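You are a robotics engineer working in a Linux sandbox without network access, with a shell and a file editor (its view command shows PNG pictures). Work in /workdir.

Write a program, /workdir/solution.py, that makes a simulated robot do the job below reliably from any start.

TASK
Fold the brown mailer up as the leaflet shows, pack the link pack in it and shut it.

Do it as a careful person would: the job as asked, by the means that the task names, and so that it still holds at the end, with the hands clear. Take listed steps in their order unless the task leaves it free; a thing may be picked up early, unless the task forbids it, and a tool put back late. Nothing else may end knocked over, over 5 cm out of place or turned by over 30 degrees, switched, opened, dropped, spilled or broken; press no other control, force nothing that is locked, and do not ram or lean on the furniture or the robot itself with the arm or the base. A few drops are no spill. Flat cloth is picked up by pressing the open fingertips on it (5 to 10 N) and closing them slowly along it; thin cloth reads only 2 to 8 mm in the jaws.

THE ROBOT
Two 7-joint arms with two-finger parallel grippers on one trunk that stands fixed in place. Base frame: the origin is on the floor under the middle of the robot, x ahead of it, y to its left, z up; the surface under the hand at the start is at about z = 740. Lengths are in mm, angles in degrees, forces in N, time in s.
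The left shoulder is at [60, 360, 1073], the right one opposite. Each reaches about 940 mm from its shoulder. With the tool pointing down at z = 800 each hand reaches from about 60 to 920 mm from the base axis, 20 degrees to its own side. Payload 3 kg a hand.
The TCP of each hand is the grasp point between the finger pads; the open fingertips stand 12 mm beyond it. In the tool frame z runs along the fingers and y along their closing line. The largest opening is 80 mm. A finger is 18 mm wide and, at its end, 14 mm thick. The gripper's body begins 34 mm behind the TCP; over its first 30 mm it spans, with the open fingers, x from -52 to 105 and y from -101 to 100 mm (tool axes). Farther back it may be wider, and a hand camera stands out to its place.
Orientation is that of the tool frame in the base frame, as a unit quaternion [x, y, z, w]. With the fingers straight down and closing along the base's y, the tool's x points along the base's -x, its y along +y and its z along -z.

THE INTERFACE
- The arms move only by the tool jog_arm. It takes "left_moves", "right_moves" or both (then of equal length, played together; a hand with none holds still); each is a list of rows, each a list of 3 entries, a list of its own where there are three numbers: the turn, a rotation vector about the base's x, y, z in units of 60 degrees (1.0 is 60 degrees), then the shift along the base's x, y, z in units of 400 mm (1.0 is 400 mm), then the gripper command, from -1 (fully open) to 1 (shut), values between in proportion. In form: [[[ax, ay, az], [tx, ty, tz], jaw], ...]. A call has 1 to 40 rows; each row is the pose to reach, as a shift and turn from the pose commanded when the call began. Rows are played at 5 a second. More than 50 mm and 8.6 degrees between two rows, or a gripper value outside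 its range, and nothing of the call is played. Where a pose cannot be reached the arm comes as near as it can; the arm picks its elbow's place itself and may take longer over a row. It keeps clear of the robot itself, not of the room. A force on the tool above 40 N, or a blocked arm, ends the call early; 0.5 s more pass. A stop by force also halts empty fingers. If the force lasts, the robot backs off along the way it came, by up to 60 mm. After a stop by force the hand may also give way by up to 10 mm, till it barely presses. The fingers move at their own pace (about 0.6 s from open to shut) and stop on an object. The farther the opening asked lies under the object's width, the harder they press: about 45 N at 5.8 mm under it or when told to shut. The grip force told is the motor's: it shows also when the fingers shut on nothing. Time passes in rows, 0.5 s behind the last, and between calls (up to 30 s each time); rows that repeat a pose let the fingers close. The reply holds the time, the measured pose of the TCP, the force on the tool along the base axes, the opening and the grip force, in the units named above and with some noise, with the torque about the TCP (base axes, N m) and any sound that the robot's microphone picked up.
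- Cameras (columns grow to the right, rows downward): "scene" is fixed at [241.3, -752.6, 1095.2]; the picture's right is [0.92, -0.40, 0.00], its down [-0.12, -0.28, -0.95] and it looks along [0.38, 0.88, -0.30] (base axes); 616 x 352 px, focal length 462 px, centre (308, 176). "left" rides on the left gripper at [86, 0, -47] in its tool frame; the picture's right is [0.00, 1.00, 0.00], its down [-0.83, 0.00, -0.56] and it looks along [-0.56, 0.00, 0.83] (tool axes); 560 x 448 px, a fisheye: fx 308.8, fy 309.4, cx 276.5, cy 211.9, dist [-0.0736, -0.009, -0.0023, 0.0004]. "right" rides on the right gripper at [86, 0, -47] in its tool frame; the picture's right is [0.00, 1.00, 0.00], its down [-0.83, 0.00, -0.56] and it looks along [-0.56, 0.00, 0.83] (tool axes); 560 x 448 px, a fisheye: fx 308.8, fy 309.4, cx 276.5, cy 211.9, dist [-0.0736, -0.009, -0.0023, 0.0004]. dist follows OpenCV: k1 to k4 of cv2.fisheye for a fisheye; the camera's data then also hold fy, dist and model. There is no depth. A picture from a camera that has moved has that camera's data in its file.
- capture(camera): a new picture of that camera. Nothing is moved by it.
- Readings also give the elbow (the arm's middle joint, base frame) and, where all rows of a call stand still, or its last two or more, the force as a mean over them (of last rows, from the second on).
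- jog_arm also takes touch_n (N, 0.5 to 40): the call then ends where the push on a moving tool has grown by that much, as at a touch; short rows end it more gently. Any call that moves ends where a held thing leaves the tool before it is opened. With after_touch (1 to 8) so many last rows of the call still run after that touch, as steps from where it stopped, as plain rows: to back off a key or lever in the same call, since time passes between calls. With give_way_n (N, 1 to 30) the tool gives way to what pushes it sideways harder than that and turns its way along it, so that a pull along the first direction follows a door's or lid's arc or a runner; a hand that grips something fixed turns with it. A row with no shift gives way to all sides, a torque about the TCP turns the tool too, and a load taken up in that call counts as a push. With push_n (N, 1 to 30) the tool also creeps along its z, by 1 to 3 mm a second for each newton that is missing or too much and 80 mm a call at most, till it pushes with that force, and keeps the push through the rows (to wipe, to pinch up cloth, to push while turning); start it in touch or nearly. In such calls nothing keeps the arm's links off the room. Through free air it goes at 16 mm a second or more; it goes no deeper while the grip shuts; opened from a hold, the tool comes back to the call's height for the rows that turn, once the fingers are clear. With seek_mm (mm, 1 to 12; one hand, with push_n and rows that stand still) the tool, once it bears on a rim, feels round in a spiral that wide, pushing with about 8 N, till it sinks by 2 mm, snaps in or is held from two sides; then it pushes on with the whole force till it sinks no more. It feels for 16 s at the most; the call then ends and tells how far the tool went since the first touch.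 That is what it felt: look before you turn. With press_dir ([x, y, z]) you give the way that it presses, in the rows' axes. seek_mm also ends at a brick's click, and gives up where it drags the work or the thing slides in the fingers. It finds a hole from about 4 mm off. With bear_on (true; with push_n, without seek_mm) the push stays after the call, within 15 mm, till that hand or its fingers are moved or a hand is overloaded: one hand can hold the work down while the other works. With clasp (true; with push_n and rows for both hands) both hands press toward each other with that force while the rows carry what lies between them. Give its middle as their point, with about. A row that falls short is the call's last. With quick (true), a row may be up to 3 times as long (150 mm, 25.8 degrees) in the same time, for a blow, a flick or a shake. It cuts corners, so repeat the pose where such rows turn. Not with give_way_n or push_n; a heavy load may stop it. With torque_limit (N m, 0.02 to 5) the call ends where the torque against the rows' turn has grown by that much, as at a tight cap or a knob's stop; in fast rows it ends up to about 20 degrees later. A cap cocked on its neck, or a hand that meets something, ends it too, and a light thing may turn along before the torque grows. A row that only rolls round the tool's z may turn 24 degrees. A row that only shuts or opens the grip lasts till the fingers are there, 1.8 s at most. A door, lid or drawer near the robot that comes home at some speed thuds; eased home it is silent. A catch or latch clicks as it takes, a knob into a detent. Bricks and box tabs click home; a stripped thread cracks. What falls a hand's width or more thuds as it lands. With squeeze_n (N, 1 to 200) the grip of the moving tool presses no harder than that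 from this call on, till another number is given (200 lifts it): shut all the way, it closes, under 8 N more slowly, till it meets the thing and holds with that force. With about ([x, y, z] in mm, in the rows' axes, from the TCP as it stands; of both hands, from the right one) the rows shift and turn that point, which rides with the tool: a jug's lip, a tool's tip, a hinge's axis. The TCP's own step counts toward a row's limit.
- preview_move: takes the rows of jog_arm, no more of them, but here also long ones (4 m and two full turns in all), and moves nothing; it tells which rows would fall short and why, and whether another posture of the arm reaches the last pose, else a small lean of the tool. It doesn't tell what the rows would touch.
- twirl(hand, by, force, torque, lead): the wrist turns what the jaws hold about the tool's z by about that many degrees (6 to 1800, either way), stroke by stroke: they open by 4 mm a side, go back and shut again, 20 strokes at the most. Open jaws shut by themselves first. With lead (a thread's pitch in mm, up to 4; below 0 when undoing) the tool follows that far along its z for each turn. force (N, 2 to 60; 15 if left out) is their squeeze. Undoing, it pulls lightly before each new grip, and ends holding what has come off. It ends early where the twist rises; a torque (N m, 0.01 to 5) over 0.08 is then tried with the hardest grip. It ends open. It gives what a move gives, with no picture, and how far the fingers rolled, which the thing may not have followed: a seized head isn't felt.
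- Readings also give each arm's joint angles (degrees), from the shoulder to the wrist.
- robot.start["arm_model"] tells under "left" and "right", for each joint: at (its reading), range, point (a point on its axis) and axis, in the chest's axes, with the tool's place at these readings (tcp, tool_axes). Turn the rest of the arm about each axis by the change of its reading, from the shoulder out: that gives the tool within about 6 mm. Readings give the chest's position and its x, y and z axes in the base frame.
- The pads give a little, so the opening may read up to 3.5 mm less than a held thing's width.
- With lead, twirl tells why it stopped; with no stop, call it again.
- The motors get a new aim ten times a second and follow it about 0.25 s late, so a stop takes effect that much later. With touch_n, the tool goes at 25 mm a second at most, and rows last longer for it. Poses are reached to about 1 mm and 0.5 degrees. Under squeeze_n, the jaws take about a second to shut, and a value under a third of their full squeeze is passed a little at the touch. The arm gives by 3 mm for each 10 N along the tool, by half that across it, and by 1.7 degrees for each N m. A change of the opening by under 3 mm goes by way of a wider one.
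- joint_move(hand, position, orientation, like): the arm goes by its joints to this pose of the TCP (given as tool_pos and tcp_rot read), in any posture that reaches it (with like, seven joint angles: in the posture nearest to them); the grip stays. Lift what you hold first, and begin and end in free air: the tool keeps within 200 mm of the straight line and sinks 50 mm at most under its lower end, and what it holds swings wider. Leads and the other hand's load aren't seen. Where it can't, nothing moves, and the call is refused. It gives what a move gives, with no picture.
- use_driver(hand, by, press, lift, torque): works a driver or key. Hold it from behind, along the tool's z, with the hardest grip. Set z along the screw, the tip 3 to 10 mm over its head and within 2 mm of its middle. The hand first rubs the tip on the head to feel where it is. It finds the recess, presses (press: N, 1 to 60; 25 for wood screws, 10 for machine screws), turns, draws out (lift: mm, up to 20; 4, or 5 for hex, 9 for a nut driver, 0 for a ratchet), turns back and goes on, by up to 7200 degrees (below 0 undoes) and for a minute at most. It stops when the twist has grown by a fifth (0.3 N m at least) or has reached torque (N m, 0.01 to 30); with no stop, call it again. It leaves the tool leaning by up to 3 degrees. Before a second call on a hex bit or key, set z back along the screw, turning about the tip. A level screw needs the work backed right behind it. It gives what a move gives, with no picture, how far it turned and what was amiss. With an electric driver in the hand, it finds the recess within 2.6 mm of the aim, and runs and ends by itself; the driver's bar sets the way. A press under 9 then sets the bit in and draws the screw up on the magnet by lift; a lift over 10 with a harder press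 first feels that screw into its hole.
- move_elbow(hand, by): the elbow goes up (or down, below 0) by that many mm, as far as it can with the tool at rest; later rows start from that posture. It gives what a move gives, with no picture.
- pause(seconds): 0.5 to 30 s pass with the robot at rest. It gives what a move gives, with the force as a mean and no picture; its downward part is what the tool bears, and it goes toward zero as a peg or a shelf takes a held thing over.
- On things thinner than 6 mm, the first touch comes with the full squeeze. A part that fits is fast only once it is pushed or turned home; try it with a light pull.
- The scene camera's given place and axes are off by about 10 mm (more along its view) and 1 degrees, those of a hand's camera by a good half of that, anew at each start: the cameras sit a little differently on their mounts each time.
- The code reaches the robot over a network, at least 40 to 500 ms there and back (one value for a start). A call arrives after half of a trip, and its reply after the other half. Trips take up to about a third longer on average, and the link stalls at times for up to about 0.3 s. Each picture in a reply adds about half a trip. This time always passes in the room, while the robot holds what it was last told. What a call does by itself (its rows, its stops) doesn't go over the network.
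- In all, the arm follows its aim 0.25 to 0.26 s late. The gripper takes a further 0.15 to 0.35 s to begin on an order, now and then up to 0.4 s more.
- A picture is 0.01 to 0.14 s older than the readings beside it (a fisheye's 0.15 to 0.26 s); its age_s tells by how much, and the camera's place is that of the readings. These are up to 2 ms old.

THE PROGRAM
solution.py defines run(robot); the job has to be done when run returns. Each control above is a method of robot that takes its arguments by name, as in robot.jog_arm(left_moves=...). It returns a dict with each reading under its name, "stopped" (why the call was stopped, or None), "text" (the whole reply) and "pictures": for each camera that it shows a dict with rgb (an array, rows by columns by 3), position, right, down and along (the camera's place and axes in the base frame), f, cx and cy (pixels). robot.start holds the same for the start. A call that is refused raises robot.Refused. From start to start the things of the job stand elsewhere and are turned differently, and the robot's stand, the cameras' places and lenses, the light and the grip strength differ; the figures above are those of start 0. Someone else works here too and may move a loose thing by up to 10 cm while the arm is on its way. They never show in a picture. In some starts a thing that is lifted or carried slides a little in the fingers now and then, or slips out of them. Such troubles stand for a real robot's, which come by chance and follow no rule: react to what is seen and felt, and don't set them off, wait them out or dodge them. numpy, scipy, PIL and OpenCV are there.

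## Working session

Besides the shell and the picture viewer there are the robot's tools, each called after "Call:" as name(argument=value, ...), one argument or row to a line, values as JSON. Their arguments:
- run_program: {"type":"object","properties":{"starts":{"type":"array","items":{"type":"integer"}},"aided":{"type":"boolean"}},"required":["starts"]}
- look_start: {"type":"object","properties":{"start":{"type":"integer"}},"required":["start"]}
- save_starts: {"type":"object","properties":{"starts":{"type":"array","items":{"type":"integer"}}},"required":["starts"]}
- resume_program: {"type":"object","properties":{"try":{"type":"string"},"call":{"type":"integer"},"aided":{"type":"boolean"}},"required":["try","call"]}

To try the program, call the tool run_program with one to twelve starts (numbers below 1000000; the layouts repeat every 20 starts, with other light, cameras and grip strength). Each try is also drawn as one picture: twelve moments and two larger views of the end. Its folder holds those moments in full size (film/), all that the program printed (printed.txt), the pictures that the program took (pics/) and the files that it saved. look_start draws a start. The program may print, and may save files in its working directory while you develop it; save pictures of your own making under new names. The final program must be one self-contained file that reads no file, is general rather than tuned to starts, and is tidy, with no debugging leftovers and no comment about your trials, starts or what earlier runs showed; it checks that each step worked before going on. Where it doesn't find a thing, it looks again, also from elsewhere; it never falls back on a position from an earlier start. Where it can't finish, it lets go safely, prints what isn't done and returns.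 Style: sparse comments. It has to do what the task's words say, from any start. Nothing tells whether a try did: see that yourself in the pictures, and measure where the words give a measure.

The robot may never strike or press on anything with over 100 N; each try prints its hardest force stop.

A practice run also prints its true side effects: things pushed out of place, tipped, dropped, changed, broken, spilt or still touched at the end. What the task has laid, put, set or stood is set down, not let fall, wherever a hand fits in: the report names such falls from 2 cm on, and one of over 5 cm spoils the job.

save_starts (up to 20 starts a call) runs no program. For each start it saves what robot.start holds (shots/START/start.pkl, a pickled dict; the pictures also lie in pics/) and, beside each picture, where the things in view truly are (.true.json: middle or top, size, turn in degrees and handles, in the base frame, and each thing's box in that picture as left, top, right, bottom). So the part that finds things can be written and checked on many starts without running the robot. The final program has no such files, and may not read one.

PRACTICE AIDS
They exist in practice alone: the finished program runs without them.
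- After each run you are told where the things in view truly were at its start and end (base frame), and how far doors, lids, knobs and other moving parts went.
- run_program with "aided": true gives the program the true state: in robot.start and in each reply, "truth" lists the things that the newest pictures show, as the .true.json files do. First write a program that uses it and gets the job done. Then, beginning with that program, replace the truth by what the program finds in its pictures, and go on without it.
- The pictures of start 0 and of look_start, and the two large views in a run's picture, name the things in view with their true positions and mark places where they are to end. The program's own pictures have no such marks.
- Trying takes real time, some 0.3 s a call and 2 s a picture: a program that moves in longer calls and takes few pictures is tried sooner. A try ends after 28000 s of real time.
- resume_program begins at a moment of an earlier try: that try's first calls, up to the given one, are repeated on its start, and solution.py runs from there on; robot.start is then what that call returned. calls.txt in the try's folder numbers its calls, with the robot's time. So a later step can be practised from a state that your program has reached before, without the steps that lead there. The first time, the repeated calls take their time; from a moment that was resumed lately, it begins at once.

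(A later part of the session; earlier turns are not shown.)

```bash
cd /workdir && cat dev/job.py
```

```text
UPRIGHT = 82
EDGE = (9, 0, TIP)
LID = vec(51.5, 49.4)


def survey(A, S, attempt):
    S.cameras = {}
    views = S.overview(attempt)
    state = search('card', views, dict.fromkeys(PANELS, 0))
    require(mismatch('card', views, state) < 0.25, 'the blank is not to be made out')
    measure_room(A.room, views)
    A.park('right')
    for h in SIDE:
        for swing in (50, 150):
            A.fly(h, view_pose(frame_of(state).at(0, 50, 0), 180 - swing * SIDE[h], 22, 300))
            views.append(S.view(h))
        A.park(h)
    state = calibrate(views, state)
    require(max(mismatch('card', [v], state) for v in views) < 0.06, 'the views of the blank disagree')
    measure_room(A.room, views)
    require(S.find_pack(views), 'the pack is not in sight')
    S.state = state


def wall_point(a, r, s):
    """y and z of a point on the outside of the front (s=-1) or back wall, raised by a."""
    return s * (51.5 + r * cos(a) + 1.5 * sin(a)), 1.5 + r * sin(a) - 1.5 * cos(a)


def front_poses(B, x, k):
    """Holder, lifter and pusher for the front wall; k is 1 with the lifter's camera over the blank."""
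    lean = 42 if k > 0 else -20

    def lift(y, z):
        return B.pose((x, y, z), 90 * k, -k, off=(9 * k, 0, TIP))

    def push(a):
        if a < 90 - abs(lean):
            return B.pose((x, *wall_point(a, 48, -1)), 90 * k, lean, off=(9 * k, 0, TIP - 13))
        return B.pose((x, *wall_point(a, 37, -1)), 90 * k, lean, off=(9 * k * np.clip((180 - abs(lean) - a) / 8, -1, 1), 0, TIP))
    way = [lift(-125, 130), lift(-105, 0), lift(-70, 40), push(25), push(90), push(155)]
    return B.pose((-x, 22, 10), -90, 42, w=80, off=(-9, 0, TIP)), lift, push, way


def front_plans(A, B):
    plans = []
    for h, x, k in product(SIDE, (25, -25), (1, -1)):
        g, (hold, _, _, way) = OTHER[h], front_poses(B, x, k)
        cost, trail = A.chain[h].posture(way, A.room)
        other, held = A.chain[g].posture([raised(hold, 130), hold], A.room)
        apart = np.linalg.norm(A.chain[h].balls(trail)[:, 4:, None] - A.chain[g].balls(held[-1:])[:, None, 4:], axis=-1)
        apart = (apart - Chain.RADII[4:] - Chain.RADII[4:, None]).min()
        plans.append((cost + other + max(40 - apart, 0) / 20, h, x, k))
    plans.sort()
    return [plan[1:] for plan in plans if plan[0] < plans[0][0] + 1.5]


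def prise(A, h, inward, radius, force, angle):
    """Presses the fingertip against the edge of a flat panel and takes the edge up by friction."""
    step = inward * 8
    for _ in range(9):
        A.shift(h, step, step=1.2)
        A.stay(h)
        push, sink = -A.force(h) @ inward, A.force(h)[2]
        if push > force - 2:
            break
        step = inward * min(force - push, 7) / 2.2 + vec(0, 0, np.clip(0.3 * (sink + 1) if push > 3 else 0, -1.5, 1.5))
    else:
        raise Trouble('the edge gives no hold')
    give = force / 2.1
    A.go(h, *[moved(A.cmd[h], inward * (radius - give) * (1 - cos(a)) + vec(0, 0, (radius - 0.6 * give) * sin(a))) for a in span(0, angle, 2)])


def overbend(A, B, h, s, pose, goal):
    """Presses a wall on until it really lies at goal, and eases off; it springs back to about upright."""
    a = 154
    for _ in range(6):
        A.go(h, pose(a), step=1.5)
        A.stay(h)
        edges = [B.local(A.point(h, (e, 0, TIP))) for e in (-9, 9)]
        bent = max(np.degrees(np.arctan2(z - 1.5, s * y - 51.5) + 1.5 / np.hypot(z - 1.5, s * y - 51.5)) for _, y, z in edges)
        if bent > goal - 1 or np.linalg.norm(A.force(h)) > 27:
            break
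        a += min(0.9 * (goal - bent), 5)
    A.go(h, *map(pose, span(146, 72, 3)))


def raise_front(A, S, attempt):
    S.expect({'front': (0, 30, 60, 87)})
    if S.state['front'] > UPRIGHT:
        return
    plans = front_plans(A, S.frame())
    h, x, k = plans[attempt // 2 % len(plans)]
    g, (hold, _, _, way) = OTHER[h], front_poses(S.frame(), x, k)
    A.park(h)
    A.fly(g, hold)
    A.fly(h, *way)
    hold, lift, _, _ = front_poses(S.look(), x, k)
    A.go(g, raised(hold, 60), hold)
    A.go(h, lift(-125, 60))
    flat = S.state['front'] < 18
    if flat:
        A.go(h, lift(-112, 20), lift(-106, 2.5))
        require(A.shift(h, vec(0, 0, -6), touch_n=1.5, step=0.3), 'the table is not to be felt')
        A.shift(h, vec(0, 0, 0.5))
    A.bear(g, 29)
    B = S.look()
    if flat:
        prise(A, h, B.dir(0, 1, 0), 48, 19, 55)
        A.shift(h, B.dir(0, -45, 0), step=6)
        B = S.look({'front': 27})
        require(S.state['front'] > 15, 'the front wall slipped off the finger')
    push, first = front_poses(B, x, k)[2], max(S.state['front'] - 8, 22)
    A.go(h, moved(push(first), B.dir(0, -15, 0)), *map(push, span(first, 143, 4.5)))
    overbend(A, B, h, -1, push, 153.5 + 3 * (not flat))
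    A.park(h)
    A.park(g)
    S.look({'front': 87, 'left front ear': -22, 'right front ear': -22})
    require(S.state['front'] > UPRIGHT, 'the front wall does not stay up')


def station(room, worker=None):
    """Where the mailer is to lie for work on the back wall, or on the side of the worker."""
    if worker:
        yaw, near, reach = -90, room.edge + 80, 335 if worker == 'left' else 205
        needs = [(x, 265, 60) for x in range(-260, 81, 20)]
    else:
        yaw, near, reach = 180, room.edge + 176, 215
        needs = [(-199 if abs(y) < 70 else -135, y, 0) for y in range(-140, 450, 20)]
    y = min(-75, room.pack.c[1] - 55 - reach) if room.pack else -75
    places = [Frame(x, y, yaw) for x in span(max(near + 10, 480), near, 4)]
    return next((F for F in places if room.gap(F.at(*needs)).min() > 0), places[-1])


def between(stops):
    """Frames through the stops, each a place of the blank's middle and a yaw."""
    frames = []
    for a, b in zip(stops, stops[1:]):
        n = int(max(np.linalg.norm((b - a)[:2]) / 20, abs(b[2] - a[2]) / 5)) + 1
        frames += [Frame(x + 50 * sin(yaw), y - 50 * cos(yaw), yaw) for x, y, yaw in np.linspace(a, b, n + 1)[bool(frames):]]
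    return frames


def slide_way(room, state, goal):
    """A way for the mailer over the table that keeps clear of the leaflet and the pack."""
    B = frame_of(state)
    rim = B.local(np.vstack([np.linspace(f, np.roll(f, 1, 0), 3, endpoint=False).reshape(-1, 3) for f in mailer_faces(state)[::2]]))
    a, b = vec(*B.at(0, 50, 0)[:2], B.yaw), vec(*goal.at(0, 50, 0)[:2], B.yaw + wrap(goal.yaw - B.yaw))
    spots = product(span(room.edge + 70, 600, 35), span(-280, 40, 40))
    ways = [between([a, b])] + [between([a, vec(x, y, a[2]), vec(x, y, b[2]), b]) for x, y in spots]
    return min(ways, key=lambda way: len(way) + np.sum(np.maximum(18 - room.gap(np.array([F.at(*rim) for F in way])).min(1), 0) ** 2) / 8)


def take_front(A, S, h, goal, x=0, azs=(180, 0), lean=0):
    """Takes the mailer by its front wall and slides it to the goal."""
    def pinch(F, az, w=0):
        return about(F.pose((x, -51.5, 22 - lean / 5), az, lean, w=w), F.at(0, -51.5, 1.5), F.dir(1, 0, 0), tilt)
    tilt = np.clip(90 - S.state['front'], 2, 6)
    A.park(OTHER[h])
    frames = slide_way(A.room, S.state, goal)
    az = min(azs, key=lambda az: A.cost(h, [pinch(F, az) for F in frames[::3]]))
    A.fly(h, moved(backed(pinch(frames[0], az), 60), frames[0].dir(0, -25, 0)), *[pinch(F, az) for F in frames[::3]])
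    first = pinch(S.look(), az, 36)
    A.go(h, backed(first, 45), first, step=15)
    A.grip(h, 0, squeeze_n=45)
    require(1 < A.width(h) < 6, 'the front wall is not in the jaws')
    A.holds[h] = 'front wall'
    A.go(h, *[pinch(F, az) for F in frames[1:]])
    require(A.width(h) > 1, 'the front wall slipped out')
    S.look({'x': goal.c[0], 'y': goal.c[1], 'yaw': goal.yaw})


def slip_under(A, B, h, outside, inside, tilt, height):
    """The other hand lifts the mailer by its front wall and lays it down on this hand's fingertips."""
    g = OTHER[h]
    low = A.cmd[g]
    A.go(h, outside)
    A.go(g, moved(about(low, B.at(0, -51.5, 0), B.dir(1, 0, 0), tilt), vec(0, 0, height)), step=5, swing=3)
    A.go(h, inside, step=10)
    A.go(g, low, step=5, swing=3)
    require(A.width(g) > 1, 'the front wall slipped out')


def raise_back(A, S, attempt):
    """The lid lies to the right, and is the lever by which the right hand brings the back wall up."""
    def under(a, r, lean):
        y, z = wall_point(a, r, 1)
        off = 9 * abs(sin(a + lean))
        return B.pose((0, y + off * sin(a), z - off * cos(a)), -90, lean)

    def low(y, z=16, lean=50):
        return B.pose((0, y, z), -90, lean, off=EDGE)

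    def press(a):
        return under(a, np.interp(a, (135, 146), (46, 48)), np.interp(a, (105, 135), (68, 50)))

    def hold_base():
        A.fly('left', moved(base(), B.dir(0, -20, 0)), base(), height=90)
        A.go('left', raised(base(), 70), base())
        A.bear('left', 20)

    def base():
        return B.pose((0, -15, 12), -90, w=60)
    S.expect({'back': (0, 30, 60, 88), 'lid': (0, 0, 0, 0)})
    if S.state['back'] > UPRIGHT:
        return
    take_front(A, S, 'left', station(A.room))
    B, began = S.frame(), S.state['back']
    A.fly('right', low(285), low(234), under(80, 154, 58), low(157, 48, 70), press(140))
    if began < 12:
        slip_under(A, B, 'right', low(275), low(234), 30, 48)
    A.let_go('left')
    if began < 25:
        hold_base()
        B = S.look({'back': max(began, 4), 'lid': 3})
        if began < 12:
            require(S.state['back'] + 0.7 * S.state['lid'] > 3, 'the lid is not on the fingers')
            A.go('right', *[under(a, 180, 50) for a in (15, 25, 35, 42)], under(25, 180, 55), step=10)
        else:
            A.go('right', low(275, 22, 58))
        A.go('right', under(14, 178, 58), under(14, 150, 58), *[under(a, 150 + a / 20, 58) for a in span(20, 80, 10)], step=10)
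        A.go('right', under(55, 154, 60), under(35, 154, 64), step=10)
    else:
        A.go('right', B.pose((0, 285, 40), -90, 68))
    A.go('right', B.pose((0, 200, 40), -90, 68), B.pose((0, 157, 42), -90, 70), step=10)
    flap = B.pose((164, 0, 10), 0, -13, w=56)
    A.fly('left', flap, height=90)
    A.go('left', raised(flap, 60), flap)
    A.bear('left', 28)
    B = S.look({'back': max(began, 32), 'lid': 0})
    A.go('right', *[under(a, 114, 70) for a in span(40, 100, 15)], under(110, 100, 70), under(118, 70, 65), under(124, 46, 60), press(140), step=10)
    overbend(A, B, 'right', 1, press, 154.5 + 3 * (began > 65))
    A.shift('right', B.dir(0, 60, 0))
    A.park('right')
    A.park('left')
    S.look({'back': 88, 'lid': 0, 'left back ear': -22, 'right back ear': -22})
    require(S.state['back'] > UPRIGHT, 'the back wall does not stay up')


def hold_for(A, S, worker):
    """The other hand holds the mailer where the worker has room at its side."""
    g = OTHER[worker]
    if not A.holds[g]:
        if A.holds[worker]:
            A.let_go(worker)
        take_front(A, S, g, station(A.room, worker), -48 * SIDE[g], (90 + 90 * SIDE[g],), -25)


def from_side(B, h, x, y, z, lean, w=0, off=(0, 0, TIP)):
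    """A pose of a hand that comes from its own side; x counts toward that side."""
    return B.pose((-SIDE[h] * x, y, z), 90 - 90 * SIDE[h], lean, w=w, off=off)


def inspect(A, S, h, expected):
    A.fly(h, view_pose(S.frame().at(-100 * SIDE[h], 0, 0), -90 * SIDE[h], 50, 290))
    return S.look(expected)


def fold_ears(A, S, attempt, h):
    """The inner finger goes round each ear and squeezes it against the wall that carries it."""
    def pose(end, x, inside):
        return from_side(B, h, x, end * (73 - inside), 34, 68, 32)
    ears = h + ' back ear', h + ' front ear'
    S.expect(dict(zip(ears, ((-22, 88, -22, 88), (-22, -22, 88, 88)))))
    hold_for(A, S, h)
    B = S.frame()
    A.fly(h, pose(1, 150, -50), pose(1, 66, 13), pose(-1, 150, -50), pose(-1, 66, 20), height=100)
    B = S.look()
    for end, deep in ((1, 13), (-1, 20)):
        A.go(h, pose(end, 150, -50), pose(end, 114, -50), step=15)
        A.go(h, *[pose(end, x, inside) for x, inside in ((118, -10), (113, 9), (99, 23), (86, 27), (80, deep), (66, deep))], step=5)
        A.grip(h, 9)
        A.stay(h)
        A.grip(h, 32)
        A.go(h, pose(end, 80, deep), pose(end, 150, 15), step=15)
    # Folding its ear has pushed the back wall outward.
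    A.go(h, pose(1, 160, -70), pose(1, 72, -70), step=20)
    A.go(h, pose(1, 72, -9), step=6)
    A.go(h, pose(1, 72, -20), step=2)
    A.go(h, pose(1, 100, -40), pose(1, 170, -40), step=20)
    inspect(A, S, h, dict.fromkeys(ears, 88))
    require(min(S.state[ear] for ear in ears) > 50, 'an ear still stands out')


def astride(B, h, x, z, cant=0, w=30):
    """Fingers to both sides of a side wall; the outer pad's tip lies at x, z."""
    return B.pose((-SIDE[h] * x, -3, z), -90, 0, SIDE[h] * cant, w, off=(0, SIDE[h] * w / 2, TIP))


def seat(A, B, h):
    """Squeezes the double wall shut and presses on its top until the tab clicks into its slot."""
    A.heard = ''
    for _ in range(3):
        for w in (25, 20, 15, 10.5, 3):
            A.play(h, [astride(B, h, 85, 11, w=max(w, 10))._replace(w=w)] * 3, squeeze_n=45)
        A.stay(h, 4, squeeze_n=7)
        A.stay(h, 8, push_n=26)
        A.sync(h)
        if 'click' in A.heard or B.local(A.point(h))[2] < 5.2:
            return True
        A.go(h, astride(B, h, 85, 11, w=10)._replace(w=3), step=3)
    return False


def roll_side(A, S, attempt, h):
    """Raises the outer wall, then the inner finger rolls the rest of the flap over the ears and down."""
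    def flap(a, r):
        off = 1.5 + 9 * abs(sin(a + 50))
        return from_side(B, h, 83.3 + r * cos(a) + off * sin(a), -25, 1.5 + r * sin(a) - off * cos(a), 50)
    g, creases = OTHER[h], (h + ' outer', h + ' top', h + ' inner')
    S.expect(dict(zip(creases, ((0, 45, 50, 65, 89), (0, 0, 45, 50, 92), (0, 0, 10, 50, 87)))))
    hold_for(A, S, h)
    B = S.frame()
    if S.state[creases[0]] < 38:
        A.fly(h, from_side(B, h, 215, -25, 16, 50, off=EDGE), flap(88, 42))
        B = S.look()
        outside, inside = (from_side(B, h, x, -25, 16, 50, off=EDGE) for x in (215, 174))
        slip_under(A, B, h, outside, inside, 20, 33)
        A.shift(g, vec(0, 0, -3))
        B = S.look(dict(zip(creases, (8, 4, 4))))
        require(S.state[creases[0]] > 3, 'the flap is not on the fingers')
        A.go(h, *[flap(a, r) for a, r in ((20, 90), (35, 85), (50, 70), (65, 50), (80, 42), (88, 42))], step=6)
        A.go(h, flap(45, 55), flap(15, 120), step=12)
        S.state.update(zip(creases, (45, 0, 0)))
    over = [astride(B, h, x, z, 34) for x, z in ((215, 31), (202, 31), (182, 39), (164, 53), (136, 63), (105, 62), (92, 52), (86, 37))]
    down = [astride(B, h, 85.5, z, cant) for z, cant in ((34, 24), (33, 12), (30, 0), (19, 0), (11, 0))]
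    A.fly(h, *over, *down, height=100)
    d = S.look().c - B.c
    A.go(h, raised(moved(over[0], d), 70), moved(over[0], d), step=15)
    A.go(h, *[moved(q, d) for q in over], step=6)
    A.let_go(g)
    A.park(g)
    A.go(h, *[moved(q, d) for q in down], step=3, swing=3)
    seated = seat(A, S.frame(), h)
    A.let_go(h, 40, 60)
    A.shift(h, B.dir(0, -30, 0))
    inspect(A, S, h, dict(zip(creases, (89, 92, 87))))
    require(seated and S.state[creases[0]] > UPRIGHT, 'the side wall has not latched')


def on_lid(lid, a, tuck=0, d=0, out=0):
    """y and z of a point a along the lid and then d along the tuck flap, out beyond their middle plane."""
    last = lid + tuck
    return LID + a * vec(-sin(lid), cos(lid)) + d * vec(-sin(last), cos(last)) + out * vec(cos(last), sin(last))


def tipped(B, p, az, lean, tip, w, off=(0, 0, TIP)):
    """A pose whose top is tipped toward the front of the box."""
    return about(B.pose(p, az, lean, w=w, off=off), B.at(*p), B.dir(1, 0, 0), tip)


def tuck_pose(B, h, lid, tuck, w=0, d=13):
    return tipped(B, (-20 * SIDE[h], *on_lid(lid, 99.6, tuck, d)), 90 + 90 * SIDE[h], -8, lid + tuck, w)


def keep_in_place(A, S):
    """Brings the box back to where there is room for the lid and the hands."""
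    B, goal = S.frame(), station(A.room, 'right')
    if np.linalg.norm(B.c - goal.c) > 25 or abs(wrap(B.yaw - goal.yaw)) > 8:
        take_front(A, S, 'left', goal)
        A.let_go('left')
        A.shift('left', goal.dir(0, -25, 0))


def take_tuck(A, S, h, then=()):
    """Takes the tuck flap as it stands and holds the lid upright by it."""
    lid, tuck = S.state['back'] - 90 + S.state['lid'], S.state['tuck']
    B = S.frame()
    A.fly(h, tuck_pose(B, h, lid, tuck, 70, 60), tuck_pose(B, h, -1, 1), *[tuck_pose(B, h, *a) for a in then], height=225)
    B = S.look()
    A.go(h, tuck_pose(B, h, lid, tuck, 70, 60), tuck_pose(B, h, lid, tuck, 70), step=15)
    A.grip(h, 0, squeeze_n=60)
    require(1 < A.width(h) < 6, 'the tuck flap is not in the jaws')
    A.holds[h] = 'tuck flap'
    A.go(h, *[tuck_pose(B, h, *a) for a in np.linspace((lid, tuck), (-1, 1), 2 + int(abs(lid) / 5))[1:]], step=8)
    A.shift(h, vec(0, 0, -2), step=1)
    S.state.update(lid=89 - S.state['back'], tuck=1)


def fold_wing(A, S, attempt, h):
    """One finger bends the wing forward, and both squeeze it against the lid."""
    def pose(x, y):
        return from_side(B, h, x, y + 30, 114, 72, 32, EDGE)
    g, wing = OTHER[h], h + ' wing'
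    S.expect({wing: (0, 50, 90)})
    if A.holds[h]:
        A.let_go(h, 50, 50)
    keep_in_place(A, S)
    A.park(h, 250 if A.cmd[h].p[2] > TABLE + 150 else 170)
    take_tuck(A, S, g)
    B = S.frame()
    A.fly(h, pose(150, 68), pose(53, 20))
    B = S.look()
    A.go(h, pose(150, 68), pose(101, 68), step=15)
    arc = [pose(72 + 29 * cos(a) + 1.5 * sin(a), 52.5 - 29 * sin(a) + 1.5 * cos(a)) for a in span(0, 80, 20)]
    A.go(h, *arc, pose(70, 22), pose(53, 20), step=5)
    A.grip(h, 8 - min(attempt, 2))
    A.stay(h)
    A.grip(h, 32)
    A.go(h, pose(80, 20), step=5)
    A.go(h, pose(150, 20), step=20)
    S.look({wing: 91})
    require(S.state[wing] > UPRIGHT, 'the wing does not stay in')


def steady_box(A, S):
    """The right hand bears on the top of the right wall."""
    if A.holds['right'] != 'box':
        def pose(x, z):
            return from_side(B, 'right', x, 0, z, 75, 60, (-9, 0, TIP))
        B = S.frame()
        A.fly('right', pose(150, 70), pose(81.5, 59))
        B = S.look()
        A.go('right', pose(150, 70), pose(81.5, 59), step=20)
        A.bear('right', 22)
        A.holds['right'] = 'box'


LID_OUTCOMES = {'lid': (0, -25, -47, 20, 45, 91), 'tuck': (0, 30, 56, 56, 50, 88)}


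def open_lid(A, S, attempt):
    """Swings the lid back by its tuck flap, which creases that flap on the way."""
    S.expect(LID_OUTCOMES)
    swing = [(a, -1.2 * a) for a in span(-5, -95, 5)] + [(a, -14 - 1.35 * a) for a in span(-90, -55, 5)]
    if not A.holds['left']:
        keep_in_place(A, S)
        A.park('left')
    steady_box(A, S)
    if not A.holds['left']:
        take_tuck(A, S, 'left', swing)
    A.go('left', *[tuck_pose(S.frame(), 'left', *a) for a in swing], step=8)
    A.let_go('left', 40, 50)
    A.park('left', 220)
    S.look({'lid': -47, 'tuck': 56})
    require(S.state['lid'] < -35 and S.state['tuck'] > 35, 'the lid does not stay back')


def packed(B, P):
    x, y, _ = B.local(P.c)
    return abs(x) < 11 and abs(y - 3) < 10 and abs(sin(P.yaw - B.yaw)) < 0.12


def pack_in(A, S, attempt):
    """Carries the pack low up to the box, and lifts it no more than over the wall."""
    def grasp(z, w=0):
        return P.pose((0, 0, z), az, w=w)

    def at_box(x, z, w=0):
        return B.pose((x, 1, z), 180, w=w)
    S.expect({})
    P = S.find_pack([S.view('left')]) or A.room.pack
    if packed(S.frame(), P):
        return
    steady_box(A, S)
    B, A.room.pack = S.frame(), None
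    az = min((0, 180), key=lambda a: A.cost('left', [P.pose((0, 0, 12), a), at_box(-160, 24)]) + abs(wrap(P.yaw + a - 90)) / 300)
    A.fly('left', grasp(150), grasp(12), at_box(-160, 24), at_box(0, 80), at_box(0, 15), height=150)
    A.grip('left', 75)
    planned, P = P, S.find_pack([S.view('left')])
    require(P and np.linalg.norm(P.c - planned.c) < 30, 'the pack has moved')
    az += 180 * (abs(wrap(P.yaw - planned.yaw)) > 90)
    inside = np.all(abs(B.local(P.c)[:2]) < (80, 50))
    A.go('left', grasp(60, 60 if inside else 75), grasp(15 if inside else 12, 60 if inside else 75), step=15)
    A.grip('left', 0, squeeze_n=35)
    require(46 < A.width('left') < 56, 'the pack is not in the jaws')
    A.holds['left'], A.room.pack = 'pack', None
    A.shift('left', vec(0, 0, 12), step=6)
    if not inside:
        A.go('left', at_box(-160, 24), step=20)
        A.go('left', at_box(-150, 74), at_box(0, 74), step=20)
    A.go('left', at_box(0, min(62, A.cmd['left'].p[2] - TABLE - TIP)), step=6)
    A.go('left', at_box(0, 11), step=4, touch_n=6)
    require(B.local(A.point('left'))[2] < 30, 'the pack does not go down into the box')
    A.let_go('left', 59, 115)
    P = S.find_pack([S.view('left')])
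    require(P and packed(S.look(), P), 'the pack does not lie in the middle of the box')


def shut_lid(A, S, attempt):
    """One finger leads the lid, the other bends the tuck flap in behind the front wall."""
    def behind(lid, x=52, tip=-15):
        return tipped(B, (-x, *on_lid(lid, 80, out=1.5)), 0, 62, tip, 50, (-9 if lid > tip else 9, 39, TIP))

    def vee(lid, tuck):
        tip = lid - 90 + np.degrees(np.arcsin((24 * sin(tuck) + 1.5 - 1.5 * cos(tuck)) / 50))
        return tipped(B, (-52, *on_lid(lid, 99.6, tuck, 24, 1.5)), 0, 62, tip, 50, (-9, 25, TIP))

    def flat(lid, a, tip=0):
        return tipped(B, (-52, *on_lid(lid, a, out=1.5)), 0, 62, tip, 50, (-9, -25, TIP))
    S.expect(LID_OUTCOMES)
    if S.state['lid'] > 85:
        return
    A.room.pack = None
    steady_box(A, S)
    B, first = S.frame(), min(S.state['lid'] - 30, 10)
    A.fly('left', behind(first, 130), behind(first), behind(45), vee(48, 0), vee(71, 108), flat(93, 66), height=200)
    B = S.look()
    A.go('left', behind(first, 130), behind(first), step=20)
    A.go('left', *map(behind, span(first, 45, 8)), behind(48, tip=-42), step=10)
    A.go('left', *[vee(*a) for a in ((48, 0), (48, 30), (50, 60), (53, 85), (57, 105), (62, 112), (67, 112), (71, 108))], step=4, swing=4)
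    A.go('left', flat(74, 58, 5), flat(77, 68), flat(83, 68), step=3)
    A.go('left', flat(98, 66), step=1.5, touch_n=7)
    A.shift('left', vec(0, 0, 15), step=2)
    A.park('left')
    A.holds['right'] = None
    A.park('right')
    S.look({'lid': 90, 'tuck': 88})
    require(S.state['lid'] + S.state['back'] > 175, 'the lid does not stay shut')


def withdraw(A):
    """Lets go of everything and takes both hands away."""
    for h in sorted(SIDE, key=lambda h: -A.cmd[h].p[2]):
        try:
            if A.holds[h] == 'pack' and A.width(h) > 40:
                A.shift(h, vec(0, 0, TABLE + 15 - A.cmd[h].p[2]), step=4, touch_n=6)
            if A.cmd[h].p[2] < TABLE + 200:
                A.let_go(h, min(max(A.width(h) + 8, 36), 80), 50)
        except Trouble:
            A.sync(h)
        A.holds[h] = None
    for h in sorted(SIDE, key=lambda h: -A.cmd[h].p[2]):
        A.park(h, 230)


STEPS = (('find the blank and the pack', survey),
         ('raise the front wall', raise_front),
         ('raise the back wall', raise_back),
         ('fold the right ears in', fold_ears, 'right'),
         ('fold the left ears in', fold_ears, 'left'),
         ('roll the left side in', roll_side, 'left'),
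         ('roll the right side in', roll_side, 'right'),
         ('fold the left wing', fold_wing, 'left'),
         ('fold the right wing', fold_wing, 'right'),
         ('crease the tuck flap and open the lid', open_lid),
         ('put the pack in', pack_in),
         ('shut the lid', shut_lid))


def work(A, S, step, *hand):
    """Does a step, starting over if need be; returns what was wrong at the last attempt."""
    for attempt in range(5):
        try:
            if attempt:
                withdraw(A)
                if S.state:
                    S.find(attempt - 1)
            return step(A, S, attempt, *hand)
        except Trouble as trouble:
            why = trouble
    return why


def run(robot):
    A = Arms(robot)
    S = Sight(A)
    for i, (_, *step) in enumerate(STEPS):
        why = work(A, S, *step)
        if why:
            print('Not done: %s. Reason: %s.' % (', '.join(s[0] for s in STEPS[i:]), why))
            break
    try:
        withdraw(A)
    except Trouble as why:
        print('The hands are not clear: %s.' % why)
```

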